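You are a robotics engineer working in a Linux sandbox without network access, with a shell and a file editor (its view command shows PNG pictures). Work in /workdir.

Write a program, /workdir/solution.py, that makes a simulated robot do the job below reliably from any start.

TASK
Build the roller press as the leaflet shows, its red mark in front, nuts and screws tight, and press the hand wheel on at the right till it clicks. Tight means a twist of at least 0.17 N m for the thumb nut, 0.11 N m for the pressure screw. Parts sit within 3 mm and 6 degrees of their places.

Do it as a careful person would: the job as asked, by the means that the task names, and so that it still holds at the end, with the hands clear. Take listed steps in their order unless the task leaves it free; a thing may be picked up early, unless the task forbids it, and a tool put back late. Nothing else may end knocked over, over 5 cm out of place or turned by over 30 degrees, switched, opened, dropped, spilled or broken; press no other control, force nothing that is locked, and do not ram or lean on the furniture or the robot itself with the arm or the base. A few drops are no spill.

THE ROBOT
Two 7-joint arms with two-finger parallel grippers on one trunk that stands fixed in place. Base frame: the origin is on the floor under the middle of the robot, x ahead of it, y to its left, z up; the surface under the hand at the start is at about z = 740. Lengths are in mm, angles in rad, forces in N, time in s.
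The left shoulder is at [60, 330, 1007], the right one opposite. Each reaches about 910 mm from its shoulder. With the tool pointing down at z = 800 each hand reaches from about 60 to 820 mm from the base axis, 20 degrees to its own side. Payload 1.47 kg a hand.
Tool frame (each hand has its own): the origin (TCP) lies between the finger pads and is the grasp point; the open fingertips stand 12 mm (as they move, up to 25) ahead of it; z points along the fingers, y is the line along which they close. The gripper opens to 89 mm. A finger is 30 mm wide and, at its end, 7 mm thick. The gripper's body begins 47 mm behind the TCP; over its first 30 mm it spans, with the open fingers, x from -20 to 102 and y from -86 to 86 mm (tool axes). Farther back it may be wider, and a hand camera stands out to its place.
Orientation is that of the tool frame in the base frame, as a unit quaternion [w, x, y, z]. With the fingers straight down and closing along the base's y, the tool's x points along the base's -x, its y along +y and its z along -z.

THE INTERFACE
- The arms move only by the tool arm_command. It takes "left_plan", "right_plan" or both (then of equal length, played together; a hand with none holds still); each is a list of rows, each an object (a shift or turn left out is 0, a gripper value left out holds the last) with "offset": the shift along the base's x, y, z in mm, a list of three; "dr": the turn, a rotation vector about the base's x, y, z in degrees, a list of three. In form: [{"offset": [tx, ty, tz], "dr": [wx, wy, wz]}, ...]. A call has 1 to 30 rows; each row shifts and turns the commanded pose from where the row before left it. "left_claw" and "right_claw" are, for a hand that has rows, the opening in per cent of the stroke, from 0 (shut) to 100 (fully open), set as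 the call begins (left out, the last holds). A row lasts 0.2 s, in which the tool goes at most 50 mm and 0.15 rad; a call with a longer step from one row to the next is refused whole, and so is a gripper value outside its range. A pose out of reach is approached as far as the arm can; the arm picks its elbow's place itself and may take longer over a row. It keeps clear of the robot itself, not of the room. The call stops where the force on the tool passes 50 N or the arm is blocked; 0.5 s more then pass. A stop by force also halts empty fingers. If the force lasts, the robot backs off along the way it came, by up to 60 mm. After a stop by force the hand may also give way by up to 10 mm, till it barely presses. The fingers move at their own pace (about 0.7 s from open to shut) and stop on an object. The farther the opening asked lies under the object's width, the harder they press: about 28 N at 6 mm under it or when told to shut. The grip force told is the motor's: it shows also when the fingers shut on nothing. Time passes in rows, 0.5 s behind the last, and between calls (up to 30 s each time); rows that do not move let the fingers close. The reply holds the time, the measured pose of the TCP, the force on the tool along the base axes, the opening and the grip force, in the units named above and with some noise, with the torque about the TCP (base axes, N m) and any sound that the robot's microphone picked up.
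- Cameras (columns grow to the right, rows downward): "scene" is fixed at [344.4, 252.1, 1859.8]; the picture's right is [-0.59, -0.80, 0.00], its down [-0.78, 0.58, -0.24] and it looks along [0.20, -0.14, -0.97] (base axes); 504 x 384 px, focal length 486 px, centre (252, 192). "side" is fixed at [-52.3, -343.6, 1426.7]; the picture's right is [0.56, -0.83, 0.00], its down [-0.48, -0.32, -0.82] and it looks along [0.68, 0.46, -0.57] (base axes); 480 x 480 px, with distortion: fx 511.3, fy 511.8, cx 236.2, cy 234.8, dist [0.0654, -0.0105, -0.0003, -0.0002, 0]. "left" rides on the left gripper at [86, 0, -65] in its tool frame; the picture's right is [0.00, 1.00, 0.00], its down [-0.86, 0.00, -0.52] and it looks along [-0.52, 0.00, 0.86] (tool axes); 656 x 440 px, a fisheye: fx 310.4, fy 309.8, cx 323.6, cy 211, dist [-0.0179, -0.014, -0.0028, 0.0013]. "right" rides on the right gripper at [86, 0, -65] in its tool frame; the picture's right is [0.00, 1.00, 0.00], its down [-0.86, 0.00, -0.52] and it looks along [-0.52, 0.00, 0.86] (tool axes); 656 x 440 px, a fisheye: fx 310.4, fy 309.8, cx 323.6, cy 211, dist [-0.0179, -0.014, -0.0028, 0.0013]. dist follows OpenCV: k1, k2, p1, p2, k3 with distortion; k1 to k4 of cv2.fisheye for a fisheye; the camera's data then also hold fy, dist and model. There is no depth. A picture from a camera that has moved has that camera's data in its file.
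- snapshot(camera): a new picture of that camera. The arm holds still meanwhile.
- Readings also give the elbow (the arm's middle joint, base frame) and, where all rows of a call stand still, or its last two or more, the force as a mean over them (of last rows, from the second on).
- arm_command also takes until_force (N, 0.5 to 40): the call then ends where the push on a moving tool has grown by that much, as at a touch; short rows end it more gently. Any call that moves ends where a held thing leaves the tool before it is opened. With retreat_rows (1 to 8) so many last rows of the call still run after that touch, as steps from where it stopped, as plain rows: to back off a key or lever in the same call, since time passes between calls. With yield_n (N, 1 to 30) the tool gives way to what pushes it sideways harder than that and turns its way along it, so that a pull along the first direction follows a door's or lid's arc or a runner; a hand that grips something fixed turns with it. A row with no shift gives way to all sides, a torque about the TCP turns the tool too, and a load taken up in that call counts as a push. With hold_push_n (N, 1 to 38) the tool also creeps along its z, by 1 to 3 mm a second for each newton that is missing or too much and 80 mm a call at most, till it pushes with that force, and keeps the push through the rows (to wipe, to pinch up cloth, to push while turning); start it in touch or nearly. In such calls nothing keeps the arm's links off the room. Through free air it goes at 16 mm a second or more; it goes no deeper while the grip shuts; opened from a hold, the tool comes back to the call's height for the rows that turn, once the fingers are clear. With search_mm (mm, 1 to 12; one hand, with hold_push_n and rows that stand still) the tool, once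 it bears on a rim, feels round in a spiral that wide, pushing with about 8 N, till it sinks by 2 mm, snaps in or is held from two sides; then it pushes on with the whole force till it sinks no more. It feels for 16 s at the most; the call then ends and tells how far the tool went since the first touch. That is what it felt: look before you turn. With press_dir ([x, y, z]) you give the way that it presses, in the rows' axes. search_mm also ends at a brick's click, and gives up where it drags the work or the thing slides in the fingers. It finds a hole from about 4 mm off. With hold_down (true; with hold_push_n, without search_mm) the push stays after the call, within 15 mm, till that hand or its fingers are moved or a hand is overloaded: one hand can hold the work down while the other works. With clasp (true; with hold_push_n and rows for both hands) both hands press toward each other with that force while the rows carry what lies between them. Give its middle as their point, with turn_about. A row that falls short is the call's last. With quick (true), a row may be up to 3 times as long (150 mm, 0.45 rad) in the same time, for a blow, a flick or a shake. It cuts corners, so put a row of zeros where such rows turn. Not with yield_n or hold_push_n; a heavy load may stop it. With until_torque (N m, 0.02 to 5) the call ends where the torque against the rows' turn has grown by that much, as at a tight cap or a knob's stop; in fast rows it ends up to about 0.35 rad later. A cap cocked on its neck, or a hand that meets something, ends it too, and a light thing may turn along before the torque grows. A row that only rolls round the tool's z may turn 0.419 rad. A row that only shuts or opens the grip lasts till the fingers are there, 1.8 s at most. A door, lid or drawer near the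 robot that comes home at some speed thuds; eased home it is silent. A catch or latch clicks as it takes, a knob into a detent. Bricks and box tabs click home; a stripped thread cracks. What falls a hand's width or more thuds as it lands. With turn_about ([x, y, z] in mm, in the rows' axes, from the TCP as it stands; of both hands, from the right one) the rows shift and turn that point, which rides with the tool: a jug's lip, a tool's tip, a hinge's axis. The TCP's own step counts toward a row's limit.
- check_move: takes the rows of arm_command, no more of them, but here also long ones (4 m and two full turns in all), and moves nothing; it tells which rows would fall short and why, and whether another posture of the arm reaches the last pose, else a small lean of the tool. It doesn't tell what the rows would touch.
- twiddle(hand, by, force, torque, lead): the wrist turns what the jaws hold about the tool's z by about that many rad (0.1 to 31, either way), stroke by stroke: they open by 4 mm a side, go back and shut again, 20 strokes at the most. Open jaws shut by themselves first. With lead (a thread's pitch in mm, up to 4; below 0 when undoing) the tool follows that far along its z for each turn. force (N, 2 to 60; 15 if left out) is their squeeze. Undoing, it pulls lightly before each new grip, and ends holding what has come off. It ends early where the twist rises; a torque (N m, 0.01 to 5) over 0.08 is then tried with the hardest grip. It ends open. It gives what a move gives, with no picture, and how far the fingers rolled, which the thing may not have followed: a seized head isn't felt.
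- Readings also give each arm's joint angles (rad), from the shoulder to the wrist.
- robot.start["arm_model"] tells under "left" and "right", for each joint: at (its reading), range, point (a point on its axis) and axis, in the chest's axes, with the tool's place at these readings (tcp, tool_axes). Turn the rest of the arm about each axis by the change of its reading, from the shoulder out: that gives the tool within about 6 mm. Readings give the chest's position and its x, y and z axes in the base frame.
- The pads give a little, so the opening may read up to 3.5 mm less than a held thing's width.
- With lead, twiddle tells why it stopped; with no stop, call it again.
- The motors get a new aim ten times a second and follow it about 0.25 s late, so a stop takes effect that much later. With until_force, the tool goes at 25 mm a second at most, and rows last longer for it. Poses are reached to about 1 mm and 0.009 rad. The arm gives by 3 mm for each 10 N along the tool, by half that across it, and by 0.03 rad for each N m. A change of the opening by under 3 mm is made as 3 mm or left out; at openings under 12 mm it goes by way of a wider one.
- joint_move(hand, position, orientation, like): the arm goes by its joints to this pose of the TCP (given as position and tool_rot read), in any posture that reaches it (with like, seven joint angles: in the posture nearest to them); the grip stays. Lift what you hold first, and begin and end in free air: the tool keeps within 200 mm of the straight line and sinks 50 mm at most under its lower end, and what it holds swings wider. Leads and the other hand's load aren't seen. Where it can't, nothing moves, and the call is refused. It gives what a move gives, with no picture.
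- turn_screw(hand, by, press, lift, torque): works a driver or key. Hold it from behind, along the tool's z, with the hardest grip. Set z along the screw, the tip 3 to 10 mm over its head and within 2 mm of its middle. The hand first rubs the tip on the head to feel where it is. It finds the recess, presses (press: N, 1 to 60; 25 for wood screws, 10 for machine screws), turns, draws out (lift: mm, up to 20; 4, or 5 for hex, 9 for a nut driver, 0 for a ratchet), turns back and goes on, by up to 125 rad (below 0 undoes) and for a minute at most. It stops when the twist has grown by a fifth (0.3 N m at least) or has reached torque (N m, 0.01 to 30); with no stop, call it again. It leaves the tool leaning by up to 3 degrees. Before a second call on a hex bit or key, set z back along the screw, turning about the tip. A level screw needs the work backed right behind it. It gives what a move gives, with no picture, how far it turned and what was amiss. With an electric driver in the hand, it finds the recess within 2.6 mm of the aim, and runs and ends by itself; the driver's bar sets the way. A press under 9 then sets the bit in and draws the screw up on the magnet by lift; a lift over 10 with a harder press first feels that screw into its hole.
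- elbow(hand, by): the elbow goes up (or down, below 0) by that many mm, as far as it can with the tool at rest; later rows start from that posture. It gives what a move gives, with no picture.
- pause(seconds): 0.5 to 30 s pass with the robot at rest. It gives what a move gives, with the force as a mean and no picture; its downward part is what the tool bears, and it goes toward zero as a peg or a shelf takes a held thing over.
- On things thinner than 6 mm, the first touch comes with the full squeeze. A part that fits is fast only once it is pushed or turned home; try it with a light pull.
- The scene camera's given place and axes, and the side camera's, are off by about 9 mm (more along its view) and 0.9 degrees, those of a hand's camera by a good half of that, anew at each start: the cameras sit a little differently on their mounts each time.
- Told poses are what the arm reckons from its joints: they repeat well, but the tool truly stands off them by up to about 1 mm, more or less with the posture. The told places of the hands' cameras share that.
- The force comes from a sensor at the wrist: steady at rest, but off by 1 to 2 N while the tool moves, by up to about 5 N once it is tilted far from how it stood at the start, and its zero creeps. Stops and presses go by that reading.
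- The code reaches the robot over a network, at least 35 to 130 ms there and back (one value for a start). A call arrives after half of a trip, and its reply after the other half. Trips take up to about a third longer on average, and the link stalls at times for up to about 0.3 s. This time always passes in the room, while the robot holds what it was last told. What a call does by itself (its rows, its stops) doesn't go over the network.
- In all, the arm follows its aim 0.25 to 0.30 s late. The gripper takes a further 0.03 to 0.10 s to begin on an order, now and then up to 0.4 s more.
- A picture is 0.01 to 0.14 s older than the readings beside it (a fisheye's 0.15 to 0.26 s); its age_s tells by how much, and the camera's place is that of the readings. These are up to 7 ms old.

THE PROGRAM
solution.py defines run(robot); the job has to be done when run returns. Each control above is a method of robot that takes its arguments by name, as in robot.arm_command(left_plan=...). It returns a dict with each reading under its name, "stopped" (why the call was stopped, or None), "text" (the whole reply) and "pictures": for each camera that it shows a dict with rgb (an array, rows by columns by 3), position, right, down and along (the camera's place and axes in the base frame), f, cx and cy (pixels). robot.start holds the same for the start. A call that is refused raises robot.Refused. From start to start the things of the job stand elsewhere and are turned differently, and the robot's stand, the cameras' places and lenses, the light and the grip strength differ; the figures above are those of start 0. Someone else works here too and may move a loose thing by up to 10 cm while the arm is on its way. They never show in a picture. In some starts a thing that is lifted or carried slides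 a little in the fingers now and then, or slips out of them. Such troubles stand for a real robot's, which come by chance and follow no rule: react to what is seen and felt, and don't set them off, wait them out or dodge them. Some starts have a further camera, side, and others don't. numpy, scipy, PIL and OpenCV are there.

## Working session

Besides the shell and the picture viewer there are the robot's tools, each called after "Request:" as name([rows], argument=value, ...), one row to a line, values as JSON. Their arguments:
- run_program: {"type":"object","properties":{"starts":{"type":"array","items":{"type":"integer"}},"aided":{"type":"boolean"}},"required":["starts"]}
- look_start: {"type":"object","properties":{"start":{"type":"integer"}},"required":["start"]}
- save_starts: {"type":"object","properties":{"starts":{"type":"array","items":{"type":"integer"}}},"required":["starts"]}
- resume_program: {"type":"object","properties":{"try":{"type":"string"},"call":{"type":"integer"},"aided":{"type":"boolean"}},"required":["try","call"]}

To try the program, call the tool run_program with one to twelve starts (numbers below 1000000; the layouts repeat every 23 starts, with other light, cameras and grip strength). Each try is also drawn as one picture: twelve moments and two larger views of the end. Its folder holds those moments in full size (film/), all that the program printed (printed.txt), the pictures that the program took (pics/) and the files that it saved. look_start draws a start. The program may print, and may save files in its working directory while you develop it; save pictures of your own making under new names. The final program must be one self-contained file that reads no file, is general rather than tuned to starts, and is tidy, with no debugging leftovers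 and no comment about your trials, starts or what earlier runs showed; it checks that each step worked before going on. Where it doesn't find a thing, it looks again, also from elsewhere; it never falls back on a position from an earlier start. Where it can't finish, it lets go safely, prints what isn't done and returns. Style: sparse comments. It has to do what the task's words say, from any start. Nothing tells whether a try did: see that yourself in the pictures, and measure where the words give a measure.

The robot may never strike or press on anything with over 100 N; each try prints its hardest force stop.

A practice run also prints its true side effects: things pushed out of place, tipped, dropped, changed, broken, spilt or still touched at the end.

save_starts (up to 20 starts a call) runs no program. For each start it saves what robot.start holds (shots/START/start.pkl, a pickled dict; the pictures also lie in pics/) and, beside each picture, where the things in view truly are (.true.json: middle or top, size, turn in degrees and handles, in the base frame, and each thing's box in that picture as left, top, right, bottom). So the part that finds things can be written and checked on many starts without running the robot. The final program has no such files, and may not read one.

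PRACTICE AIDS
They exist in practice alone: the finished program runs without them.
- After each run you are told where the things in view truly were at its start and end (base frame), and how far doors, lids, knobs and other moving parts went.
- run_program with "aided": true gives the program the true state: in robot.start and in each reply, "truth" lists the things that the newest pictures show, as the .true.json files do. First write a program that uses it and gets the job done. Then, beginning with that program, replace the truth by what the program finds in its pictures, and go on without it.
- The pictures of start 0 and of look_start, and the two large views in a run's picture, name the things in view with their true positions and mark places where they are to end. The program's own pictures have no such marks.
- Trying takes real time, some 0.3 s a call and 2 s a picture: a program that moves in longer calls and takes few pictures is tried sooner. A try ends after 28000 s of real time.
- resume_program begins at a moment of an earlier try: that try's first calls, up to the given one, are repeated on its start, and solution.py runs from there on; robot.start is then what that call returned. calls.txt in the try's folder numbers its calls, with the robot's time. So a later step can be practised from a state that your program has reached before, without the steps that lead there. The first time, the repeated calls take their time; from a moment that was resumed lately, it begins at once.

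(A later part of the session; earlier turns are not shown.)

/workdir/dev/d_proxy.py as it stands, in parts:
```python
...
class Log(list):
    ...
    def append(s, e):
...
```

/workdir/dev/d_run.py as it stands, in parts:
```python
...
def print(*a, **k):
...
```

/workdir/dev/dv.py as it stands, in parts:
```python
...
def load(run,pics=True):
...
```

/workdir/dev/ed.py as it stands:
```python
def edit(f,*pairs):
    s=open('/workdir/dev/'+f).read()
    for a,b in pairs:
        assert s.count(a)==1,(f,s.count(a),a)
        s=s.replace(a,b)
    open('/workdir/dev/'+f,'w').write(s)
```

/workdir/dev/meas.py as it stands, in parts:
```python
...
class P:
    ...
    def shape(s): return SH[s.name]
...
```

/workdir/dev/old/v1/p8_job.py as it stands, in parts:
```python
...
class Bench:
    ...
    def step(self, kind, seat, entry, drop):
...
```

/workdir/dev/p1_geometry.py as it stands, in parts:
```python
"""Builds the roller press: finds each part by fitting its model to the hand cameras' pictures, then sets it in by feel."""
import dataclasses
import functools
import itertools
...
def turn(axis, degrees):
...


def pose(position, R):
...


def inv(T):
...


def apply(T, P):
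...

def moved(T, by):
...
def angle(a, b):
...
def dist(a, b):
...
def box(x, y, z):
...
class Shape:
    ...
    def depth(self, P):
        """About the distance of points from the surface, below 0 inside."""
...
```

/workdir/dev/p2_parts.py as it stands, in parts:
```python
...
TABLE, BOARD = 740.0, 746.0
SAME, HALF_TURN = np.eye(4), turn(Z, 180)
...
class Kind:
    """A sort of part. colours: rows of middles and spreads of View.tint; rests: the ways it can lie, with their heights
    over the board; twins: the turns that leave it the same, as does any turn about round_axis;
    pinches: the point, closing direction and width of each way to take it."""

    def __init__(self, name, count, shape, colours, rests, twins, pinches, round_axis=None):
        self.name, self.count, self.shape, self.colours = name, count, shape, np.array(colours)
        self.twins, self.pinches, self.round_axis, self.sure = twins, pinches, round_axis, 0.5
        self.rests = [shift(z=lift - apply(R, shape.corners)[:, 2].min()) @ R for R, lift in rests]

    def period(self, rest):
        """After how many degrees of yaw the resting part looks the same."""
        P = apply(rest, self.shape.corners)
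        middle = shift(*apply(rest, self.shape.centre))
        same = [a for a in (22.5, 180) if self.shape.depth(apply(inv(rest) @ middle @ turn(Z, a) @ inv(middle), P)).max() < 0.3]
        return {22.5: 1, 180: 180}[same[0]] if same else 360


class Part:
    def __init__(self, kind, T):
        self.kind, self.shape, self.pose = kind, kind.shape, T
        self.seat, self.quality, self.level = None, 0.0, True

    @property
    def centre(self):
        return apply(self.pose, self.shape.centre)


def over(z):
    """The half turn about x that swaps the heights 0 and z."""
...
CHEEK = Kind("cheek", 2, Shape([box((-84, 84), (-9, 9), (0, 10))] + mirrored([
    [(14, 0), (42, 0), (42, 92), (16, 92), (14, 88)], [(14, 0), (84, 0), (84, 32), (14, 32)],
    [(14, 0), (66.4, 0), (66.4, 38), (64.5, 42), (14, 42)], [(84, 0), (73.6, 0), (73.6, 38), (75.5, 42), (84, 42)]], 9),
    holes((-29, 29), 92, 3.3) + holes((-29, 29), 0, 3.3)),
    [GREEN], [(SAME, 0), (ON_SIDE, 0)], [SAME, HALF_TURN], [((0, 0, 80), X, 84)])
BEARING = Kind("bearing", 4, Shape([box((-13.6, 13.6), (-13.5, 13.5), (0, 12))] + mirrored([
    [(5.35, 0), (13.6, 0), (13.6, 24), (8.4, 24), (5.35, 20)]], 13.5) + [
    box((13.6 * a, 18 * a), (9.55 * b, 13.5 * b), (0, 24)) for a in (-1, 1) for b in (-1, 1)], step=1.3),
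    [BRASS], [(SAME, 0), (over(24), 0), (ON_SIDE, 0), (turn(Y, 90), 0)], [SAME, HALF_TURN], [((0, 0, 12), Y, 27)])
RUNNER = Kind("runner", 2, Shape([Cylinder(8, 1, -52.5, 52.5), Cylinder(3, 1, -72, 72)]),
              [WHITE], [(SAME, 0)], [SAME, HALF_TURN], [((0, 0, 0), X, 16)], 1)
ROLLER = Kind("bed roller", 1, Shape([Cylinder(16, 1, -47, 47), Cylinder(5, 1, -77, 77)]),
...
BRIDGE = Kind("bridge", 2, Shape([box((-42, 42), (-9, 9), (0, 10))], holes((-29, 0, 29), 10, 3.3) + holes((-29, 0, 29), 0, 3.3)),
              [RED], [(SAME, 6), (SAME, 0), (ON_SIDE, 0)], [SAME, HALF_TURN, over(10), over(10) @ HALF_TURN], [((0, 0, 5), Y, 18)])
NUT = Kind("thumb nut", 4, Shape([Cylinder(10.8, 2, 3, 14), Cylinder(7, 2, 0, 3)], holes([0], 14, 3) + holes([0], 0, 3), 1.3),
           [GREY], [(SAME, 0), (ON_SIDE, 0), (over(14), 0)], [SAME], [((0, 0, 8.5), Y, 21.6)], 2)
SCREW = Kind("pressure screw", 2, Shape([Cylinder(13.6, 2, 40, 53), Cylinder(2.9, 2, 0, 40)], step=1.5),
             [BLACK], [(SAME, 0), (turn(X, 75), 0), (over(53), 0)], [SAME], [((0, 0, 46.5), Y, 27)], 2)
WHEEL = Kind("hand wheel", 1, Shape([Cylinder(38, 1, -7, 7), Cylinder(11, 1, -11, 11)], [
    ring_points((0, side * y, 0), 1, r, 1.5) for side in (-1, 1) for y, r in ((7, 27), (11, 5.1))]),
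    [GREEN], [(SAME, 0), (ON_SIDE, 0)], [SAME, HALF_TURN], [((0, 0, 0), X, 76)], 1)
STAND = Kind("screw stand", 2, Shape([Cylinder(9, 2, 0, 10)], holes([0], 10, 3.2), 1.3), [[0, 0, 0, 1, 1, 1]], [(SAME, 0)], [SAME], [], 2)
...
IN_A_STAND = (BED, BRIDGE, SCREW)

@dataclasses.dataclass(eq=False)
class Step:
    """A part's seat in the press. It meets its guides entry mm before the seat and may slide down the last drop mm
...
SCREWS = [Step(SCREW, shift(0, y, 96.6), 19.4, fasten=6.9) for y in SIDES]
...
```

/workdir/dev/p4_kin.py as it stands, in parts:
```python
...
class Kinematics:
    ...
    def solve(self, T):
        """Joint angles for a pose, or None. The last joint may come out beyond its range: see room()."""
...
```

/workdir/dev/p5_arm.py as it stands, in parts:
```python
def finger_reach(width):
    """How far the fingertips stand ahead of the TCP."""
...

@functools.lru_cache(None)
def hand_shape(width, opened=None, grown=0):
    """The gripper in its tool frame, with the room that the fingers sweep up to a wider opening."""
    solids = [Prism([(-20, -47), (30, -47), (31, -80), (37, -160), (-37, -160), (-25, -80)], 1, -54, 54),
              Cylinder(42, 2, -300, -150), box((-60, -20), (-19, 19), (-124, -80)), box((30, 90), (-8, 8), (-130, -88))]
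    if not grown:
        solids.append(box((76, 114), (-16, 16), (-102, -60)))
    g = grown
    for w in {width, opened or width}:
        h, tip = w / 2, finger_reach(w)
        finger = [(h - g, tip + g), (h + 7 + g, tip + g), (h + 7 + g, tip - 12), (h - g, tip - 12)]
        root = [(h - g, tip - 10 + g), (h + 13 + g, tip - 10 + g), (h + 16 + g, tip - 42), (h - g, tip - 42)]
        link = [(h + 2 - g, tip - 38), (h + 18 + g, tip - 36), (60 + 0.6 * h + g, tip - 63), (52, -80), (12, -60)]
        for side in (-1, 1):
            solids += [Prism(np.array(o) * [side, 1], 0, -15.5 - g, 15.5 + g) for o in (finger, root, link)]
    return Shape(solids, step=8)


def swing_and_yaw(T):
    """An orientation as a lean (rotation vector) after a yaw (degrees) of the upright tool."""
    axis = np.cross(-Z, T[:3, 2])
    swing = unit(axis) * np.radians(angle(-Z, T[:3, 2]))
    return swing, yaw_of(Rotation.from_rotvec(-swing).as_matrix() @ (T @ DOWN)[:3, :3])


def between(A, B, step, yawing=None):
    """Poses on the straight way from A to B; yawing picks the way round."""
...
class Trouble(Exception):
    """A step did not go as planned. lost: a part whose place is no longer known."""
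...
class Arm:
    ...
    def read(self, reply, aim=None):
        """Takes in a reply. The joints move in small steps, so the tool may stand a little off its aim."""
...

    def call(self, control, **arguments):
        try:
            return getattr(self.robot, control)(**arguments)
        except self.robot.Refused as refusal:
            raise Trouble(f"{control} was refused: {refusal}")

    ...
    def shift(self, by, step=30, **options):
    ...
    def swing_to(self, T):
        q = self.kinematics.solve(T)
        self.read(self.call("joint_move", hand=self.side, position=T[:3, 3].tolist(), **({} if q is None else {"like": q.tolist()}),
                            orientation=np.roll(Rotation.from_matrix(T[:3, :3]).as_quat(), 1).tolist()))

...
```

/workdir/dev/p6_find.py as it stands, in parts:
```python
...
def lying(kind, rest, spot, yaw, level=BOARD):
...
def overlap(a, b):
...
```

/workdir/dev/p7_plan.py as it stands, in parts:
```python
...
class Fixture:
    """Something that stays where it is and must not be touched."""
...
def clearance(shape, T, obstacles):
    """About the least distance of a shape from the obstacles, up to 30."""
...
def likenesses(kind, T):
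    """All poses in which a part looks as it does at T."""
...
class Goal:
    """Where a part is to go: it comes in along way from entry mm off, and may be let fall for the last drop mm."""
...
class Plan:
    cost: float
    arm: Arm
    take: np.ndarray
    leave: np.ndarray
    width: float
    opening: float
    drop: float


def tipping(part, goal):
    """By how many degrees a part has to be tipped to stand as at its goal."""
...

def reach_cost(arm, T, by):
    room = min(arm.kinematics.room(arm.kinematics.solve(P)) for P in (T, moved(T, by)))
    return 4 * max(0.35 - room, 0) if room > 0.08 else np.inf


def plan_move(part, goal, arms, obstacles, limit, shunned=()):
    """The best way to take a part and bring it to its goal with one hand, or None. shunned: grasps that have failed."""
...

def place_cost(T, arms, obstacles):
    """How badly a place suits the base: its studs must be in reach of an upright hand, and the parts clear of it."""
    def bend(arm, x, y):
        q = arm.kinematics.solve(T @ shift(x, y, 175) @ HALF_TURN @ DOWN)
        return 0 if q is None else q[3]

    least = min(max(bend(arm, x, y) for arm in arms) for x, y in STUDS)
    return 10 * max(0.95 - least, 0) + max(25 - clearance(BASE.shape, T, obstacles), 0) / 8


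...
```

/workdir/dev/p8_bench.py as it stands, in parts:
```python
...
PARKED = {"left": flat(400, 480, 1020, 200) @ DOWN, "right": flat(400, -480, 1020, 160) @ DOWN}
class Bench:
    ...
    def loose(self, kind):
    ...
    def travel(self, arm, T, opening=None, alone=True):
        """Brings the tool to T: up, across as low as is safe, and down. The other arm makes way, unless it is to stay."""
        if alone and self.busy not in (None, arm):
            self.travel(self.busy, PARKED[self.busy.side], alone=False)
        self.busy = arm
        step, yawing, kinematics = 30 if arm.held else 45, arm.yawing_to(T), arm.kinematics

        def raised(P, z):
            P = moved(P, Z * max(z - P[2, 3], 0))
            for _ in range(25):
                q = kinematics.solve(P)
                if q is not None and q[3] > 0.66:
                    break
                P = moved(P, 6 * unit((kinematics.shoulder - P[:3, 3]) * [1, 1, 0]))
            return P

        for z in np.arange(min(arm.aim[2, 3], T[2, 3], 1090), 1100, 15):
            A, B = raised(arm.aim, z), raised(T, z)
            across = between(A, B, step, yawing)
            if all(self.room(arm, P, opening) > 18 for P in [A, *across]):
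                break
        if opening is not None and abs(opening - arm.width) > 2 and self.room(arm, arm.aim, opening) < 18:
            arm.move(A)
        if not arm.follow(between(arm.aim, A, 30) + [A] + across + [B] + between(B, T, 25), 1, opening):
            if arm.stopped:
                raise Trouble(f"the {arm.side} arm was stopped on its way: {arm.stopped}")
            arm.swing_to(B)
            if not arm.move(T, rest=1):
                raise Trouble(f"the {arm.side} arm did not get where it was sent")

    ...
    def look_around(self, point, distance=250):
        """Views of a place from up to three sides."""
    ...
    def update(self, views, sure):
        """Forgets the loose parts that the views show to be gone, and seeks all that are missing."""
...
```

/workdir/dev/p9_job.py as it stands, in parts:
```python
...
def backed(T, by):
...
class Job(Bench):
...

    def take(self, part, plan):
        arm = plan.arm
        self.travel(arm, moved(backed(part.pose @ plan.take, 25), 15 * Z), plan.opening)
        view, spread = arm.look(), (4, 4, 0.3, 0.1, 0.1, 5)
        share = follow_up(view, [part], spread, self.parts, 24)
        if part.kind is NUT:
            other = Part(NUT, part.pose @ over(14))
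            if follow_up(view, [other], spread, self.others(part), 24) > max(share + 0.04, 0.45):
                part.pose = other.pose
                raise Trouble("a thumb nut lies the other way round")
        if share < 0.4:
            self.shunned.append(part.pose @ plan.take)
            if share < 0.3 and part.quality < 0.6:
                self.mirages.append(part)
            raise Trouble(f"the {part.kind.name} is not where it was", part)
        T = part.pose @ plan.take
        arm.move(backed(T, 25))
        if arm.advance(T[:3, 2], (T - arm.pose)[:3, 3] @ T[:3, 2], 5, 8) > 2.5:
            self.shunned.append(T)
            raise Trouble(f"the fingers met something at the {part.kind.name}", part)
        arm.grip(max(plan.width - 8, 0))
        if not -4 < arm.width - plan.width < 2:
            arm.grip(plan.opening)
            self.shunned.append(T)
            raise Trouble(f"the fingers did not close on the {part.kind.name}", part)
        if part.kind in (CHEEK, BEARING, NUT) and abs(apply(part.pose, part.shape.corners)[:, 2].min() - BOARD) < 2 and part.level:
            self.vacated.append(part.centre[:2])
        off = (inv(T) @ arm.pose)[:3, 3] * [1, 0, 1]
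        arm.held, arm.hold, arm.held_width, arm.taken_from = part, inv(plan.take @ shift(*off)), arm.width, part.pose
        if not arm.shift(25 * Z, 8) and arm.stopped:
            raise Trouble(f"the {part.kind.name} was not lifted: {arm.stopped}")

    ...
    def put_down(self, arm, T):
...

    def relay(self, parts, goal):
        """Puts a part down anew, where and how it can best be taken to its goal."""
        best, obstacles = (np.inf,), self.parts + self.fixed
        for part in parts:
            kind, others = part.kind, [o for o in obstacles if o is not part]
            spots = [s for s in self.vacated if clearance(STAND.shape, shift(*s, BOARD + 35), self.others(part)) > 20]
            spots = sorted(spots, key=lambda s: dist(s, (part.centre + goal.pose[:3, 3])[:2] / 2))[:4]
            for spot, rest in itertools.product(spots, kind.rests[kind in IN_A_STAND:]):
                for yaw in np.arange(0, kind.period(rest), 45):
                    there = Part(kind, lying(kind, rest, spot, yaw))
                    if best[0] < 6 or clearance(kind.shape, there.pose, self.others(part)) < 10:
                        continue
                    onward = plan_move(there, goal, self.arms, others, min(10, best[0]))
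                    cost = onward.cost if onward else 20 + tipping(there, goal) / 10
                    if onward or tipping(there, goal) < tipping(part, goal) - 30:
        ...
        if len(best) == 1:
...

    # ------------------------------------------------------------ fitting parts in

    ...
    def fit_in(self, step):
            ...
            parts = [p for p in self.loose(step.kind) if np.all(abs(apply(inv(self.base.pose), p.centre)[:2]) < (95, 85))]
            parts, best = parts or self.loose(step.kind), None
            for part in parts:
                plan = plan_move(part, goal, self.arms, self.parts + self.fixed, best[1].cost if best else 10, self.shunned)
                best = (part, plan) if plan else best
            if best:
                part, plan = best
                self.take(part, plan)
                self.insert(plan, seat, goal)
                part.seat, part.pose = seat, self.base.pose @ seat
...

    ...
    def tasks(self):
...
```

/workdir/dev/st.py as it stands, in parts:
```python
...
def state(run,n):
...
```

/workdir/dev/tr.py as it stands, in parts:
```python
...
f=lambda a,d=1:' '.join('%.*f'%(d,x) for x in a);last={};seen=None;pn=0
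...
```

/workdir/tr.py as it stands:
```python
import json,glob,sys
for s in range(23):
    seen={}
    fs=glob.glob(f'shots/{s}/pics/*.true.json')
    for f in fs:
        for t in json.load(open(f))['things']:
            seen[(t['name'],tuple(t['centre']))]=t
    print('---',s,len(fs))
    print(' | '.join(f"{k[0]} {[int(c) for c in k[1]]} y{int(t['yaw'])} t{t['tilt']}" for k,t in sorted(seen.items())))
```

```bash
cd /workdir/dev; export OMP_NUM_THREADS=1; cat > q1.py <<'E'
from st import *
b=state('039_start15',700)
print(b.arms[0].kinematics.limits.T, b.arms[1].kinematics.limits.T)
def calls(run):
    L=load(run,False);marks=[(i,k['n']) for i,(nm,k,r) in enumerate(L) if nm=='mark']
    n=marks[0][1]-sum(nm not in('mark','fit','start') for nm,k,r in L[:marks[0][0]]) if marks else 0
    for nm,k,r in L[1:]:
        if nm not in('mark','fit'):
            n+=1;yield n,nm,k,r
def T_of(r,s): return pose(r[s+'_position'],Rotation.from_quat(np.roll(r[s+'_tool_rot'],-1)).as_matrix())
if __name__=='__main__':
  for run,s,ns in (('039_start15','right',(702,703,704)),('039_start12','left',(470,480,490,496,497,498,499,500,501,503,504,507,510,516,530,540,550))):
    b=state(run,700 if '15' in run else 497);arm=b.arms[s=='right']
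    for n,nm,k,r in calls(run):
        if n in ns and isinstance(r,dict) and s+'_position' in r:
            T=T_of(r,s);print(n,T[:3,3],T[:3,2],np.array(r[s+'_joint angles']),arm.kinematics.solve(T),r[s+'_elbow'])
  b=state('039_start15',700);step=SCREWS[1]
  part=b.loose(SCREW)[0];seat=moved(step.seat,-step.fasten*np.array(step.way));goal=Goal(b.base.pose@seat,step.entry-step.fasten,step.drop,-Z,step.lean)
  p=plan_move(part,goal,b.arms,b.parts+b.fixed,10);T=part.pose@p.take;K=p.arm.kinematics
  print(p.cost,T[:3,3],T[:3,2],K.solve(T),K.solve(moved(T,55*Z)),K.solve(moved(backed(T,25),15*Z)))
E
python q1.py
```

```text
[[-3.05 -2.02 -3.05 -0.05 -3.05 -1.66 -3.05]
 [ 3.05  2.06  3.05  3.16  3.05  3.11  3.05]] [[-3.05 -2.02 -3.05 -0.05 -3.05 -1.66 -3.05]
 [ 3.05  2.06  3.05  3.16  3.05  3.11  3.05]]
702 [ 586.3 -374.2  840.7] [-0.7   0.03 -0.72] [-0.09  1.32  0.1   0.36 -0.1   2.24 -0.01] [-0.07  1.25  0.    0.48 -0.03  2.18 -0.03] [355.9, -352.2, 1029.1]
703 [ 577.  -373.4  861.9] [-0.7   0.03 -0.71] [-0.08  1.11  0.01  0.68 -0.03  2.13 -0.02] [-0.07  1.11  0.    0.68 -0.02  2.12 -0.03] [344.9, -351.1, 1090.1]
704 [ 586.  -373.8  837.4] [-0.7   0.04 -0.71] [-0.08  1.29  0.01  0.42 -0.03  2.21 -0.03] [-0.07  1.26  0.    0.47 -0.02  2.18 -0.03] [354.8, -352.1, 1037.1]
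470 [604.7 206.3 896.4] [ 0.51  0.01 -0.86] [ 1.05  0.21 -0.81  2.31 -0.01  0.17  0.31] [ 0.2   0.15  0.    2.29 -0.54  0.21  0.72] [140.9, 265.1, 1286.2]
480 [ 399.6  480.4 1019. ] [-0. -0. -1.] [ 0.76 -0.67 -0.91  2.22 -0.52  1.41  0.41] [-0.42 -0.36  0.    2.25 -0.    1.25 -0.07] [-25.9, 468.0, 1256.0]
490 [ 399.6  480.4 1019. ] [-0. -0. -1.] [ 0.76 -0.67 -0.91  2.22 -0.52  1.41  0.41] [-0.42 -0.36  0.    2.25 -0.    1.25 -0.07] [-25.9, 468.0, 1256.0]
496 [ 399.6  480.4 1019. ] [-0. -0. -1.] [ 0.76 -0.67 -0.91  2.22 -0.52  1.41  0.41] [-0.42 -0.36  0.    2.25 -0.    1.25 -0.07] [-25.9, 468.0, 1256.0]
498 [ 399.6  480.4 1019. ] [-0. -0. -1.] [ 0.76 -0.67 -0.91  2.22 -0.52  1.41  0.41] [-0.42 -0.36  0.    2.25 -0.    1.25 -0.07] [-25.9, 468.0, 1256.0]
499 [ 399.6  480.3 1019. ] [-0. -0. -1.] [ 0.76 -0.67 -0.91  2.22 -0.52  1.41  0.41] [-0.42 -0.36  0.    2.25 -0.    1.25 -0.07] [-25.9, 468.0, 1256.0]
500 [506.1 -96.1 814. ] [ 0.01 -0.   -1.  ] [ 3.06 -1.4  -1.61  1.47 -1.4   1.55 -1.76] [ 0.76  0.65  0.    1.57 -0.    0.91 -2.38] [353.1, 301.8, 1053.9]
501 [505.7 -96.5 814.1] [ 0.01 -0.   -1.  ] [ 3.06 -1.4  -1.61  1.47 -1.4   1.55 -1.76] [ 0.76  0.65  0.    1.57 -0.    0.91 -2.38] [352.0, 301.1, 1054.2]
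503 [506.7 -95.7 807.3] [ 0.01 -0.   -1.  ] [ 3.06 -1.41 -1.62  1.48 -1.41  1.54 -1.76] [ 0.76  0.67  0.    1.57 -0.    0.9  -2.38] [352.9, 302.0, 1052.3]
504 [507.2 -95.9 773.9] [ 0.01 -0.   -1.  ] [ 3.06 -1.45 -1.66  1.48 -1.45  1.49 -1.76] [ 0.76  0.72  0.    1.58 -0.    0.83 -2.38] [355.1, 301.8, 1038.1]
507 [508.3 -94.3 835.3] [ 0.  0. -1.] [ 3.06 -1.34 -1.62  1.45 -1.34  1.55 -1.77] [ 0.76  0.63  0.    1.55 -0.01  0.96 -2.37] [349.0, 300.0, 1070.9]
510 [508.1 -95.8 812.1] [ 0. -0. -1.] [ 3.06 -1.46 -1.55  1.46 -1.47  1.6  -1.75] [ 0.76  0.67  0.    1.56  0.    0.92 -2.38] [354.2, 301.1, 1040.0]
516 [508.3 -96.  806.4] [ 0.  0. -1.] [ 3.06 -1.47 -1.56  1.46 -1.47  1.59 -1.75] [ 0.76  0.68  0.    1.56 -0.    0.91 -2.37] [355.0, 300.9, 1038.0]
540 [ 501.1 -157.4  773.2] [-0.  0. -1.] [ 0.79  0.87  0.06  1.32 -0.06  0.96 -1.75] [ 0.84  0.87  0.    1.32  0.    0.96 -1.78] [238.9, 144.0, 1154.7]
550 [634.4 206.1 898.1] [-0. -0. -1.] [ 0.34  0.46 -0.15  1.63  0.08  1.06 -1.93] [ 0.21  0.46  0.    1.63  0.    1.05 -1.88] [228.8, 279.1, 1246.1]
8.49054049284122 [ 577.74 -373.58  783.95] [-0.7   0.03 -0.72] [-0.07  1.18  0.    0.78 -0.02  1.96 -0.03] [-0.07  1.12  0.    0.73 -0.02  2.07 -0.03] None
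```

```bash
cd /workdir/dev; export OMP_NUM_THREADS=1; cat > q2.py <<'E'
from q1 import *
for run in sorted(os.path.basename(d) for d in glob.glob('../runs/03[79]_*')):
    Q={'left':[],'right':[]};msg=[]
    for n,nm,k,r in calls(run):
        if isinstance(r,str): msg.append((n,nm,'REF'))
        elif nm=='joint_move' and n>3: msg.append((n,'jm'))
        if isinstance(r,dict) and 'left_joint angles' in r and n>3:
            for s in Q: Q[s].append(r[s+'_joint angles'])
            if 'out of reach' in r.get('text',''):
                t=r['text'];msg.append((n,t[t.find('(row'):][:40].split(':')[-1]))
    print(run,[(np.percentile(abs(np.array(Q[s])[:,2]),[50,90,100]).round(1).tolist(),np.array(Q[s])[:,0].max().round(1),np.array(Q[s])[:,1].min().round(1)) for s in Q],msg[:5],len(msg))
E
python q2.py | sed 's/np.float64//g'
```

```text
[[-3.05 -2.02 -3.05 -0.05 -3.05 -1.66 -3.05]
 [ 3.05  2.06  3.05  3.16  3.05  3.11  3.05]] [[-3.05 -2.02 -3.05 -0.05 -3.05 -1.66 -3.05]
 [ 3.05  2.06  3.05  3.16  3.05  3.11  3.05]]
037_start1 [([0.3, 0.5, 1.0], (0.9), (-0.4)), ([0.3, 0.4, 0.8], (0.9), (-0.4))] [(709, 'jm')] 1
037_start10 [([0.3, 0.6, 1.3], (1.9), (-0.5)), ([0.5, 0.6, 0.9], (1.3), (-0.5))] [] 0
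037_start11 [([0.3, 0.6, 0.9], (0.8), (-0.5)), ([0.3, 0.3, 0.8], (0.8), (-0.4))] [] 0
037_start13 [([0.2, 0.4, 0.8], (0.8), (-0.6)), ([0.3, 0.6, 1.2], (1.1), (-0.5))] [] 0
037_start14 [([0.2, 0.5, 2.5], (2.0), (-0.5)), ([0.3, 0.3, 0.8], (1.1), (-0.4))] [] 0
037_start16 [([0.2, 0.5, 1.3], (0.9), (-0.5)), ([0.2, 0.4, 0.8], (0.9), (-0.4))] [(828, 'jm')] 1
037_start2 [([0.3, 0.6, 1.0], (0.9), (-0.5)), ([0.1, 0.3, 0.8], (0.9), (-0.4))] [] 0
037_start3 [([0.4, 0.7, 1.2], (1.3), (-1.1)), ([0.2, 0.3, 0.8], (0.8), (-0.4))] [(102, ' joint 4 at its end (1 is at the '), (103, 'joint_move', 'REF'), (106, ' joint 4 at its end (1 is at the '), (108, 'jm')] 4
037_start4 [([0.3, 0.6, 0.8], (0.9), (-0.5)), ([0.2, 0.3, 0.8], (1.1), (-0.4))] [] 0
037_start7 [([0.3, 0.5, 1.3], (0.9), (-0.5)), ([0.0, 0.7, 0.8], (0.7), (-0.4))] [] 0
039_start0 [([0.6, 1.2, 1.3], (0.0), (-0.4)), ([0.2, 0.2, 0.8], (0.2), (-0.4))] [] 0
039_start12 [([0.4, 0.8, 1.7], (3.1), (-1.5)), ([0.3, 0.4, 0.8], (1.0), (-0.4))] [(503, ' joint 1 at its end (1 is at the '), (507, ' joint 1 at its end (1 is at the '), (508, 'joint_move', 'REF'), (510, ' joint 1 at its end (1 is at the '), (511, 'joint_move', 'REF')] 9
039_start15 [([0.2, 0.9, 2.2], (0.5), (-0.4)), ([0.2, 0.4, 0.8], (0.8), (-0.4))] [(702, ' the arm is stretched; short by '), (703, 'jm'), (704, ' the arm is stretched; short by 2'), (715, ' the arm is stretched; short by 2'), (716, 'jm')] 24
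039_start17 [([0.2, 0.5, 1.3], (1.3), (-0.5)), ([0.2, 0.6, 0.9], (0.8), (-0.4))] [] 0
039_start18 [([0.2, 0.7, 1.0], (0.9), (-0.4)), ([0.3, 0.6, 0.8], (1.0), (-0.4))] [] 0
039_start19 [([0.2, 0.5, 1.0], (0.8), (-0.5)), ([2.6, 2.6, 2.7], (3.1), (-1.5))] [(919, ' joint 1 at its end (1 is at the'), (920, 'jm')] 2
039_start5 [([0.4, 0.9, 2.3], (0.9), (-1.0)), ([0.1, 0.4, 0.8], (0.8), (-0.4))] [] 0
039_start6 [([0.4, 0.6, 1.0], (0.6), (-0.4)), ([0.2, 0.4, 1.2], (0.9), (-0.4))] [] 0
039_start8 [([0.5, 1.0, 1.3], (0.6), (-0.5)), ([0.2, 0.3, 1.0], (1.3), (-0.5))] [] 0
039_start9 [([0.3, 0.5, 1.1], (1.1), (-0.4)), ([0.3, 0.5, 0.9], (1.1), (-0.5))] [] 0
```

```bash
cd /workdir/dev; export OMP_NUM_THREADS=1; python - <<'E'
from ed import edit
s=open('p7_plan.py').read()
a=s.index('@functools.lru_cache(None)\ndef grips');b=s.index('@dataclasses.dataclass\nclass Goal')
s=s[:a]+'''@functools.lru_cache(None)
def grips(kind, pinch):
    """For each direction of the tool in one of a kind's pinches: the width, and its poses with their costs, the best first."""
    (middle, closing, width), found, tried = kind.pinches[pinch], [], []
    pad = np.stack(np.meshgrid(np.arange(-14.0, 15, 2), 0.0, np.arange(-35.0, 0, 2)), -1).reshape(-1, 3)
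    tip, hand = finger_reach(width), hand_shape(round(min(width + 8, 89)))
    for y, degrees in itertools.product((closing, -closing), range(0, 360, 15)):
        z = apply(turn(closing, degrees), X if closing[2] else -Z)
        R, poses = np.array([np.cross(y, z), y, z]).T, []
        alike = [L @ pose(middle, R) for L in likenesses(kind, SAME)]
        if any(np.allclose(L, T, atol=0.01) for L in alike for T in tried):
            continue
        tried.append(pose(middle, R))
        for bite, slide in itertools.product((13, 10, 7, 4, 1, -2, -5), (0, -6, 6, -11, 11)):
            G = pose(middle + R @ [slide, 0, bite - tip], R)
            touching = [apply(G, pad + [0, side * (width / 2 - 0.8), tip]) for side in (-1, 1)]
            touching = min((P[kind.shape.depth(P) < 0] for P in touching), key=len)
            if len(touching) >= 14 and clearance(hand, G, [Part(kind, SAME)]) > 1.5:
                poses.append((len(touching), abs((touching.mean(0) - middle) @ R[:, 0]), abs(slide), G))
        found.append(poses)
    most = max(p[0] for poses in found for p in poses)
    return [(width, sorted(((2 * (1 - n / most) + 0.08 * off + 0.02 * slide + 3 * (pinch > 0), G) for n, off, slide, G in poses),
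                           key=lambda p: p[0])) for poses in found if poses]


'''+s[b:]
a=s.index('def reach_cost');b=s.index('def place_cost')
s=s[:a]+'''def reach_cost(arm, T, *shifts):
    room = min(arm.kinematics.room(arm.kinematics.solve(moved(T, by))) for by in (0 * Z, *shifts))
    return 4 * max(0.35 - room, 0) if room > 0.08 else np.inf


class End:
    """One end of a move for one direction of the tool on the part, which leans by most degrees at the most.
    The hand comes and goes along its own z and by a shift; judge rates its pose there."""

    def __init__(self, kind, T, G, most, scale, by, judge):
        leans = [(angle((L @ G)[:3, 2], -Z), L) for L in likenesses(kind, T)]
        self.ways = sorted((((a / scale) ** 2, L, L @ G) for a, L in leans if a < most), key=lambda w: w[0])
        self.least = self.ways[0][0] if self.ways else np.inf
        self.by, self.judge, self.reaches, self.verdicts = by, judge, {}, {}

    def best(self, arm, G, width, limit):
        found = np.inf, None, 0
        for i, (cost, L, T) in enumerate(self.ways):
            if cost >= limit:
                break
            if (i, arm) not in self.reaches:
                self.reaches[i, arm] = reach_cost(arm, T, self.by, 15 * Z - 25 * T[:3, 2])
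            cost += self.reaches[i, arm]
            if cost < limit:
                if (i, id(G)) not in self.verdicts:
                    self.verdicts[i, id(G)] = self.judge(L @ G, width)
                more, detail = self.verdicts[i, id(G)]
                if cost + more < limit:
                    found, limit = (cost + more, L @ G, detail), cost + more - 0.15
        return found


class Planner:
    """Finds the best ways to take a part and bring it elsewhere with one hand.
    shunned: grasps that have failed; anyhow: the kind's further pinches count too."""

    def __init__(self, part, arms, obstacles, shunned=(), anyhow=False):
        self.part, self.arms, self.shunned = part, arms, shunned
        self.others = [o for o in obstacles if o is not part]
        kind, bottom = part.kind, apply(part.pose, part.shape.corners)[:, 2].min()
        self.under = [Fixture(box((-60, 60), (-60, 60), (-30, 0)), shift(*part.centre[:2], bottom))] * (kind is BRIDGE)
        self.starts = [(End(kind, part.pose, poses[0][1], 62, 30, 55 * Z, self.taking), width, poses)
                       for pinch in range(len(kind.pinches) if anyhow else 1) for width, poses in grips(kind, pinch)]

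    def taking(self, T, width):
        for extra in (14, 7):
            hand = hand_shape(round(width), round(min(width + extra, 89)))
            gap = clearance(hand, T, self.others + self.under)
            if gap > 0.7 and clearance(hand, moved(T, 25 * Z), self.others) > 0.7:
                failures = sum(dist(S[:3, 3], T[:3, 3]) < 5 and angle(S[:3, 2], T[:3, 2]) < 20 for S in self.shunned)
                return 0.3 * max(3 - gap, 0) + 0.5 * (extra < 10) + 2 * failures, min(width + extra, 89)
        return np.inf, 0

    def leaving(self, goal, T, width):
        hand = hand_shape(round(width), round(min(width + 7, 89)))
        for drop in np.arange(0, goal.drop + 1, 2):
            gap = clearance(hand, moved(T, -drop * goal.way), self.others)
            if gap > 1 and all(clearance(hand, moved(T, -d * goal.way), self.others) > 1 for d in (drop + 20, drop + 45)):
                return 0.3 * max(3 - gap, 0) + 0.1 * drop, drop
        return np.inf, 0

    def to(self, goal, limit):
        """The best plan that costs less than limit, or None."""
        best, judge, by = None, functools.partial(self.leaving, goal), -goal.way * (goal.entry + 12)
        options = [(start, End(self.part.kind, goal.pose, poses[0][1], goal.lean, 24, by, judge), width, poses)
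                   for start, width, poses in self.starts if start.least < limit]
        for start, end, width, poses in sorted(options, key=lambda o: o[0].least + o[1].least):
            for (cost, G), arm in itertools.product(poses, self.arms):
                first, take, opening = start.best(arm, G, width, limit - cost - end.least)
                second, leave, drop = end.best(arm, G, width, limit - cost - first)
                if cost + first + second < limit:
                    best = Plan(cost + first + second, self.part, arm, inv(self.part.pose) @ take, leave, width, opening, drop)
                    limit = best.cost - 0.1
        return best


'''+s[b:]
s=s.replace("    cost: float\n    arm: Arm\n","    cost: float\n    part: Part\n    arm: Arm\n")
open('p7_plan.py','w').write(s)

edit('p2_parts.py',
("pinches: the point, closing direction and width of each way to take it.","pinches: the point, closing direction and width of each way to take it, the usual one first."),
("[SAME, HALF_TURN], [((0, 0, 80), X, 84)])","[SAME, HALF_TURN], [((0, 0, 80), X, 84), ((28, 0, 62), X, 28), ((56, 0, 21), Z, 42)])"),
("[SAME, HALF_TURN], [((0, 0, 12), Y, 27)])","[SAME, HALF_TURN],\n    [((0, 0, 12), Y, 27), ((0, 0, 12), X, 36), ((0, 0, 12), Z, 24)])"),
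("[((0, 0, 0), X, 16)], 1)","[((0, 0, 0), X, 16), ((0, 69, 0), X, 6)], 1)"),
(", over(10) @ HALF_TURN], [((0, 0, 5), Y, 18)])",", over(10) @ HALF_TURN],\n              [((0, 0, 5), Y, 18), ((0, 0, 5), Z, 10), ((34, 0, 5), Y, 18), ((34, 0, 5), Z, 10)])"),
("[((0, 0, 8.5), Y, 21.6)], 2)","[((0, 0, 8.5), Y, 21.6), ((0, 0, 7), Z, 14)], 2)"),
("[((0, 0, 46.5), Y, 27)], 2)","[((0, 0, 46.5), Y, 27), ((0, 0, 22), Y, 5.8)], 2)"),
("[((0, 0, 0), X, 76)], 1)","[((0, 0, 0), X, 76), ((0, 0, 26), Y, 14)], 1)"))

s=open('p9_job.py').read()
a=s.index('    def relay(');b=s.index('    # ------------------------------------------------------------ fitting parts in')
s=s[:a]+'''    def resting_places(self, part, near):
        """Ways for a part to lie on free spots of the board, the nearest spots first."""
        kind, others = part.kind, self.others(part)
        spots = [s for s in self.vacated if clearance(STAND.shape, shift(*s, BOARD + 35), others) > 20]
        for spot, rest in itertools.product(sorted(spots, key=lambda s: dist(s, near))[:4], kind.rests[kind in IN_A_STAND:]):
            for yaw in np.arange(0, kind.period(rest), 45):
                there = Part(kind, lying(kind, rest, spot, yaw))
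                if clearance(kind.shape, there.pose, others) > 10:
                    yield there

    def relay(self, parts, goal):
        """Puts a part down anew: so that it can be taken to its goal, or else tipped nearer to that, or at least in the open."""
        best, least, obstacles = None, np.inf, self.parts + self.fixed
        for anyhow, part in itertools.product((False, True), parts):
            planner = Planner(part, self.arms, obstacles, self.shunned, anyhow) if least > 40 or not anyhow else None
            for there in self.resting_places(part, (part.centre + goal.pose[:3, 3])[:2] / 2) if planner else ():
                plan = least > 6 and planner.to(Goal(there.pose), min(16, least))
                if plan:
                    onward = Planner(there, self.arms, planner.others).to(goal, min(10, least - plan.cost))
                    left = tipping(there, goal)
                    cost = plan.cost + (onward.cost if onward else (20 if left < tipping(part, goal) - 30 else 50) + left / 10)
                    best, least = (plan, cost) if cost < least else (best, least)
        if not best:
            raise Trouble(f"no way was found to take the {parts[0].kind.name}")
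        self.take(best)
        self.put_down(best.arm, best.leave @ inv(best.take))
        self.update(self.look_around(best.part.centre), 0.5)

'''+s[b:]
open('p9_job.py','w').write(s)
edit('p9_job.py',
("""    def take(self, part, plan):
        arm = plan.arm
""","""    def take(self, plan):
        part, arm = plan.part, plan.arm
        self.shunned.append(part.pose @ plan.take)
"""),
("""            self.shunned.append(part.pose @ plan.take)
            if share < 0.3""","""            if share < 0.3"""),
("""            self.shunned.append(T)
            raise Trouble(f"the fingers met""","""            raise Trouble(f"the fingers met"""),
("""            self.shunned.append(T)
            raise Trouble(f"the fingers did not close on the {part.kind.name}", part)
""","""            raise Trouble(f"the fingers did not close on the {part.kind.name}", part)
        self.shunned.pop()
"""),
("""            parts, best = parts or self.loose(step.kind), None
            for part in parts:
                plan = plan_move(part, goal, self.arms, self.parts + self.fixed, best[1].cost if best else 10, self.shunned)
                best = (part, plan) if plan else best
            if best:
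                part, plan = best
                self.take(part, plan)
""","""            parts, plan = parts or self.loose(step.kind), None
            for part in parts:
                plan = Planner(part, self.arms, self.parts + self.fixed, self.shunned).to(goal, plan.cost if plan else 10) or plan
            if plan:
                part = plan.part
                self.take(plan)
"""))
edit('p8_bench.py',("""        self.busy = arm
        step,""","""        if arm.wound and not arm.held and T is not PARKED[arm.side]:
            self.travel(arm, PARKED[arm.side], alone=False)
            with contextlib.suppress(Trouble):
                arm.swing_to(PARKED[arm.side])
        self.busy = arm
        step,"""))
edit('p1_geometry.py',("import dataclasses\n","import contextlib\nimport dataclasses\n"))
edit('p5_arm.py',("""    def call(self, control""","""    @property
    def wound(self):
        \"\"\"Whether the elbow has wandered so far round the shoulder that the first joint may run out of range.\"\"\"
        return abs(self.joints[2]) > (0.5 if self.joints[1] < 0.05 else 1.4)

    def call(self, control"""))
E
cat > q3.py <<'E'
from st import *
class Done(Exception): pass
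def probe(b,i=None):
    t=time.time()
    def take(plan):
        T=plan.part.pose@plan.take;there=plan.leave@inv(plan.take)
        print('  plan',round(plan.cost,1),plan.arm.side,plan.width,'at',T[:3,3].round(),'z',T[:3,2],'-> ',apply(there,plan.part.shape.centre).round(),there[2,:3],'z',plan.leave[:3,2],'relay' if sys._getframe(1).f_code.co_name=='relay' else 'direct',round(time.time()-t),'s')
        if sys._getframe(1).f_code.co_name!='relay': raise Done
        plan.part.pose=there
    b.take=take;b.put_down=lambda *a:None;b.look_around=lambda *a:[];b.update=lambda *a:None
    try: b.fit_in(b.tasks()[b.done][2])
    except Done: return True
    except Trouble as e: print('  ',e,round(time.time()-t),'s')
if __name__=='__main__':
  for a in sys.argv[1:]:
    run,n=a.split(':');b=state(run,int(n));print(a,b.tasks()[b.done][0]);probe(b)
E
timeout 550 python q3.py 039_start0:97 039_start6:224 039_start18:548 039_start15:700
```

```text
039_start0:97 fit a cheek
   no way was found to take the cheek 9 s
039_start6:224 fit a runner
   no way was found to take the runner 41 s
039_start18:548 fit a thumb nut
  plan 1.7 left 21.6 at [545.  23. 780.] z [ 0.26  0.01 -0.97] ->  [491.   6. 757.] [0.26 0.97 0.  ] z [-0.  0. -1.] relay 34 s
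  plan 0.3 left 21.6 at [490.   5. 775.] z [-0.  0. -1.] ->  [491.   6. 757.] [0.26 0.97 0.  ] z [-0. -0. -1.] relay 59 s
  plan 0.3 left 21.6 at [491.   5. 775.] z [-0.  0. -1.] ->  [491.   6. 757.] [0.26 0.97 0.  ] z [-0. -0. -1.] relay 90 s
  plan 0.3 left 21.6 at [491.   5. 775.] z [-0. -0. -1.] ->  [491.   6. 757.] [0.26 0.97 0.  ] z [-0. -0. -1.] relay 121 s
   the thumb nut could not be laid the right way 121 s
039_start15:700 fit a pressure screw
  plan 0.4 right 27 at [ 569. -373.  777.] z [ 0.01 -0.   -1.  ] ->  [ 512. -195.  756.] [-0.    0.97  0.26] z [-0.   -0.26 -0.97] relay 1 s
  plan 4.2 right 27 at [ 512. -223.  778.] z [ 0.    0.71 -0.71] ->  [623. -26. 876.] [-0.  0.  1.] z [ 0.    0.5  -0.87] direct 2 s
```

```bash
cd /workdir/dev; export OMP_NUM_THREADS=1; cat > q4.py <<'E'
from st import *
b=state('039_start18',548);p=b.loose(NUT)[0];print(b.base.pose[:3,3],np.array(b.vacated).round().tolist(),[(q.kind.name,q.centre.round().tolist()) for q in b.parts if q.seat is None])
p.pose=lying(NUT,NUT.rests[1],(491,6),0)
P=Planner(p,b.arms,b.parts+b.fixed)
for s,w,poses in P.starts:
    G=poses[0][1];print(round(angle(G[:3,2],-Z)),len(poses),round(s.least,1),[round(min(s.best(a,g,w,16)[0] for c,g in poses),1) for a in b.arms])
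for there in b.resting_places(p,p.centre[:2]):
    if there.pose[2,2]>.9:
        pl=P.to(Goal(there.pose),16);print(there.centre,pl and pl.cost)
E
timeout 550 python q4.py
```

```text
[604.66 130.98 746.14] [[659.0, 327.0], [660.0, 265.0], [477.0, 354.0], [566.0, 540.0], [492.0, 406.0], [492.0, 474.0], [491.0, 6.0], [490.0, -153.0], [492.0, -47.0], [490.0, -101.0]] [('base', [605.0, 131.0, 809.0]), ('hand wheel', [717.0, -253.0, 784.0]), ('pressure screw', [489.0, -275.0, 773.0]), ('pressure screw', [489.0, -215.0, 773.0]), ('thumb nut', [550.0, 32.0, 757.0])]
0 23 inf [inf, inf]
15 23 inf [inf, inf]
30 23 4.0 [inf, inf]
45 21 2.3 [inf, inf]
60 23 1.0 [1.0, 1.0]
75 23 0.3 [0.3, 0.3]
90 25 0.0 [0.0, 0.0]
105 23 0.3 [0.3, 0.3]
120 23 1.0 [1.0, 1.0]
135 21 2.3 [inf, inf]
150 23 4.0 [inf, inf]
165 23 inf [inf, inf]
180 23 inf [inf, inf]
165 23 inf [inf, inf]
150 23 4.0 [inf, inf]
135 21 2.3 [inf, inf]
120 23 1.0 [1.0, 1.0]
105 23 0.3 [0.3, 0.3]
90 25 0.0 [0.0, 0.0]
75 23 0.3 [0.3, 0.3]
60 23 1.0 [1.0, 1.0]
45 21 2.2 [2.2, 2.2]
30 23 4.0 [inf, 4.0]
15 23 inf [inf, inf]
[490.6    6.06 753.  ] None
[491.55 -47.05 753.  ] None
[ 489.81 -101.01  753.  ] None
[ 490.1  -152.55  753.  ] None
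```

```bash
cd /workdir/dev; export OMP_NUM_THREADS=1; python - <<'E'
from ed import edit
edit('p7_plan.py',
("""    \"\"\"One end of a move for one direction of the tool on the part, which leans by most degrees at the most.
    The hand comes and goes along its own z and by a shift; judge rates its pose there.\"\"\"

    def __init__(self, kind, T, G, most, scale, by, judge):
        leans = [(angle((L @ G)[:3, 2], -Z), L) for L in likenesses(kind, T)]
        self.ways = sorted((((a / scale) ** 2, L, L @ G) for a, L in leans if a < most), key=lambda w: w[0])
""","""    \"\"\"One end of a move, with the part in any of some like poses, for one direction G of the tool on it.
    The tool leans by most degrees at the most, and comes and goes along its own z and by a shift; judge rates its pose.\"\"\"

    def __init__(self, alike, G, most, scale, by, judge):
        leans = np.degrees(np.arccos(np.clip(-np.array(alike)[:, 2] @ G[:, 2], -1, 1)))
        self.ways = sorted((((a / scale) ** 2, L, L @ G) for a, L in zip(leans, alike) if a < most), key=lambda w: w[0])
"""),
("""        self.starts = [(End(kind, part.pose, poses[0][1], 62, 30, 55 * Z, self.taking), width, poses)
""","""        alike = likenesses(kind, part.pose)
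        self.starts = [(End(alike, poses[0][1], 62, 30, 55 * Z, self.taking), width, poses)
"""),
("""        best, judge, by = None, functools.partial(self.leaving, goal), -goal.way * (goal.entry + 12)
        options = [(start, End(self.part.kind, goal.pose, poses[0][1], goal.lean, 24, by, judge), width, poses)
""","""        best, alike, judge = None, likenesses(self.part.kind, goal.pose), functools.partial(self.leaving, goal)
        options = [(start, End(alike, poses[0][1], goal.lean, 24, -goal.way * (goal.entry + 12), judge), width, poses)
"""))
edit('p9_job.py',("planner.to(Goal(there.pose), min(16, least))","planner.to(Goal(there.pose, drop=8), min(16, least))"),
("""                    left = tipping(there, goal)
                    cost = plan.cost + (onward.cost if onward else (20 if left < tipping(part, goal) - 30 else 50) + left / 10)
""","""                    left = tipping(there, goal)
                    detour = 20 if left < tipping(part, goal) - 30 else 50 if dist(there.centre, part.centre) > 30 else np.inf
                    cost = plan.cost + (onward.cost if onward else detour + left / 10)
"""))
E
cat > q5.py <<'E'
from q3 import *
# random drop poses near the press: which can be planned to the end?
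run,n=sys.argv[1].split(':');rng=np.random.default_rng(int(sys.argv[3]) if len(sys.argv)>3 else 0);ok=0
import contextlib
for k in range(int(sys.argv[2])):
    b=state(run,int(n));kind=b.tasks()[b.done][2].kind;p=b.loose(kind)[0]
    if kind in (CHEEK,BEARING,NUT): b.vacated.append(p.centre[:2])
    while 1:
        ri=rng.integers(kind in IN_A_STAND,len(kind.rests));spot=apply(b.base.pose,[rng.uniform(-150,150),rng.uniform(-150,150),0])[:2]
        level=BOARD+14 if np.all(abs(apply(inv(b.base.pose),[*spot,0])[:2])<(95,85)) else BOARD
        p.pose=lying(kind,kind.rests[ri],spot,rng.uniform(0,360),level)
        if clearance(kind.shape,moved(p.pose,Z),b.others(p))>0.5 and not any(overlap(p,o) for o in b.others(p)): break
    for o in b.loose(kind)[1:]: o.seat=SAME
    loc=apply(inv(b.base.pose),p.centre).round();f=io.StringIO()
    with contextlib.redirect_stdout(f): r=probe(b)
    L=f.getvalue().strip().split('\n');ok+=bool(r)
    print(kind.name,'rest',ri,loc,'OK' if r else 'FAIL',[ (l.split()[1],l.split()[3]) for l in L if 'plan' in l],L[-1][-30:],flush=True)
print(ok)
E
(timeout 550 python q3.py 039_start18:548; grep -c . /dev/null; python tr.py 039_start18 | grep "^==" | tr '\n' ' ')
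```

```text
039_start18:548 fit a thumb nut
  plan 1.7 left 21.6 at [545.  23. 780.] z [ 0.26  0.01 -0.97] ->  [491.   6. 757.] [0.26 0.97 0.  ] z [-0. -0. -1.] relay 37 s
  plan 7.7 right 21.6 at [491. -13. 774.] z [-0.    0.87 -0.5 ] ->  [491.   6. 753.] [ 0. -0.  1.] z [ 0.    0.5  -0.87] relay 47 s
  plan 0.3 left 21.6 at [491.   6. 775.] z [ 0. -0. -1.] ->  [575.  68. 875.] [-0.  0.  1.] z [ 0. -0. -1.] direct 47 s
0
== 0 find the parts @ 0 == 1 square the base @ 24 == 2 fit a cheek @ 24 == 3 fit a cheek @ 46 == 4 fit a bearing @ 64 == 5 fit a bearing @ 93 == 6 fit a runner @ 118 == 7 fit a runner @ 146 == 8 fit a bed roller @ 218 == 9 fit a sliding bed @ 237 == 10 centre the sliding bed @ 258 == 11 fit a drive roller @ 259 == 12 fit a bearing @ 281 == 13 fit a bearing @ 299 == 14 fit a bridge @ 318 == 15 fit a bridge @ 340 == 16 fit a thumb nut @ 364 == 17 screw a thumb nut down @ 385 == 18 fit a thumb nut @ 398 == 19 screw a thumb nut down @ 417 == 20 fit a thumb nut @ 430 == 21 screw a thumb nut down @ 472 == 22 fit a thumb nut @ 484 == error @ 548 
```

```bash
cd /workdir/dev; export OMP_NUM_THREADS=1; timeout 200 python -m cProfile -s cumtime q3.py 039_start18:548 | head -32 | cut -c1-150
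```

```text
039_start18:548 fit a thumb nut
  plan 1.7 left 21.6 at [545.  23. 780.] z [ 0.26  0.01 -0.97] ->  [491.   6. 757.] [0.26 0.97 0.  ] z [-0. -0. -1.] relay 39 s
  plan 7.7 right 21.6 at [491. -13. 774.] z [-0.    0.87 -0.5 ] ->  [491.   6. 753.] [ 0. -0.  1.] z [ 0.    0.5  -0.87] relay 51 s
  plan 0.3 left 21.6 at [491.   6. 775.] z [ 0. -0. -1.] ->  [575.  68. 875.] [-0.  0.  1.] z [ 0. -0. -1.] direct 52 s
         28614965 function calls (28582815 primitive calls) in 52.350 seconds

   Ordered by: cumulative time

   ncalls  tottime  percall  cumtime  percall filename:lineno(function)
    418/1    0.005    0.000   52.357   52.357 {built-in method builtins.exec}
        1    0.000    0.000   52.357   52.357 q3.py:1(<module>)
        1    0.000    0.000   51.651   51.651 q3.py:3(probe)
        1    0.000    0.000   51.651   51.651 p9_job.py:248(fit_in)
        2    0.010    0.005   50.661   25.330 p9_job.py:119(relay)
      231    0.196    0.001   50.386    0.218 p7_plan.py:175(to)
   382468    0.283    0.000   49.943    0.000 p7_plan.py:128(best)
    13481    8.793    0.001   42.155    0.003 p7_plan.py:27(clearance)
     3959    0.047    0.000   29.743    0.008 p7_plan.py:158(taking)
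      995    0.041    0.000   12.517    0.013 p7_plan.py:167(leaving)
   120175    2.958    0.000    9.363    0.000 p1_geometry.py:161(depth)
  1236026    8.160    0.000    8.160    0.000 {method 'reduce' of 'numpy.ufunc' objects}
   519147    0.447    0.000    7.787    0.000 fromnumeric.py:2589(all)
149729/134180    0.061    0.000    7.510    0.000 {built-in method builtins.min}
   537680    0.799    0.000    7.426    0.000 fromnumeric.py:89(_wrapreduction_any_all)
     1086    0.007    0.000    7.377    0.007 p7_plan.py:113(reach_cost)
     4344    0.010    0.000    7.366    0.002 p7_plan.py:114(<genexpr>)
     3258    0.401    0.000    7.305    0.002 p4_kin.py:31(solve)
   735563    6.600    0.000    6.768    0.000 p1_geometry.py:44(apply)
   436843    0.370    0.000    6.071    0.000 p1_geometry.py:40(inv)
   436843    2.573    0.000    5.643    0.000 _linalg.py:557(inv)
   120175    5.332    0.000    5.332    0.000 {method 'reduceat' of 'numpy.ufunc' objects}
    18533    1.661    0.000    3.396    0.000 p4_kin.py:21(forward)
```

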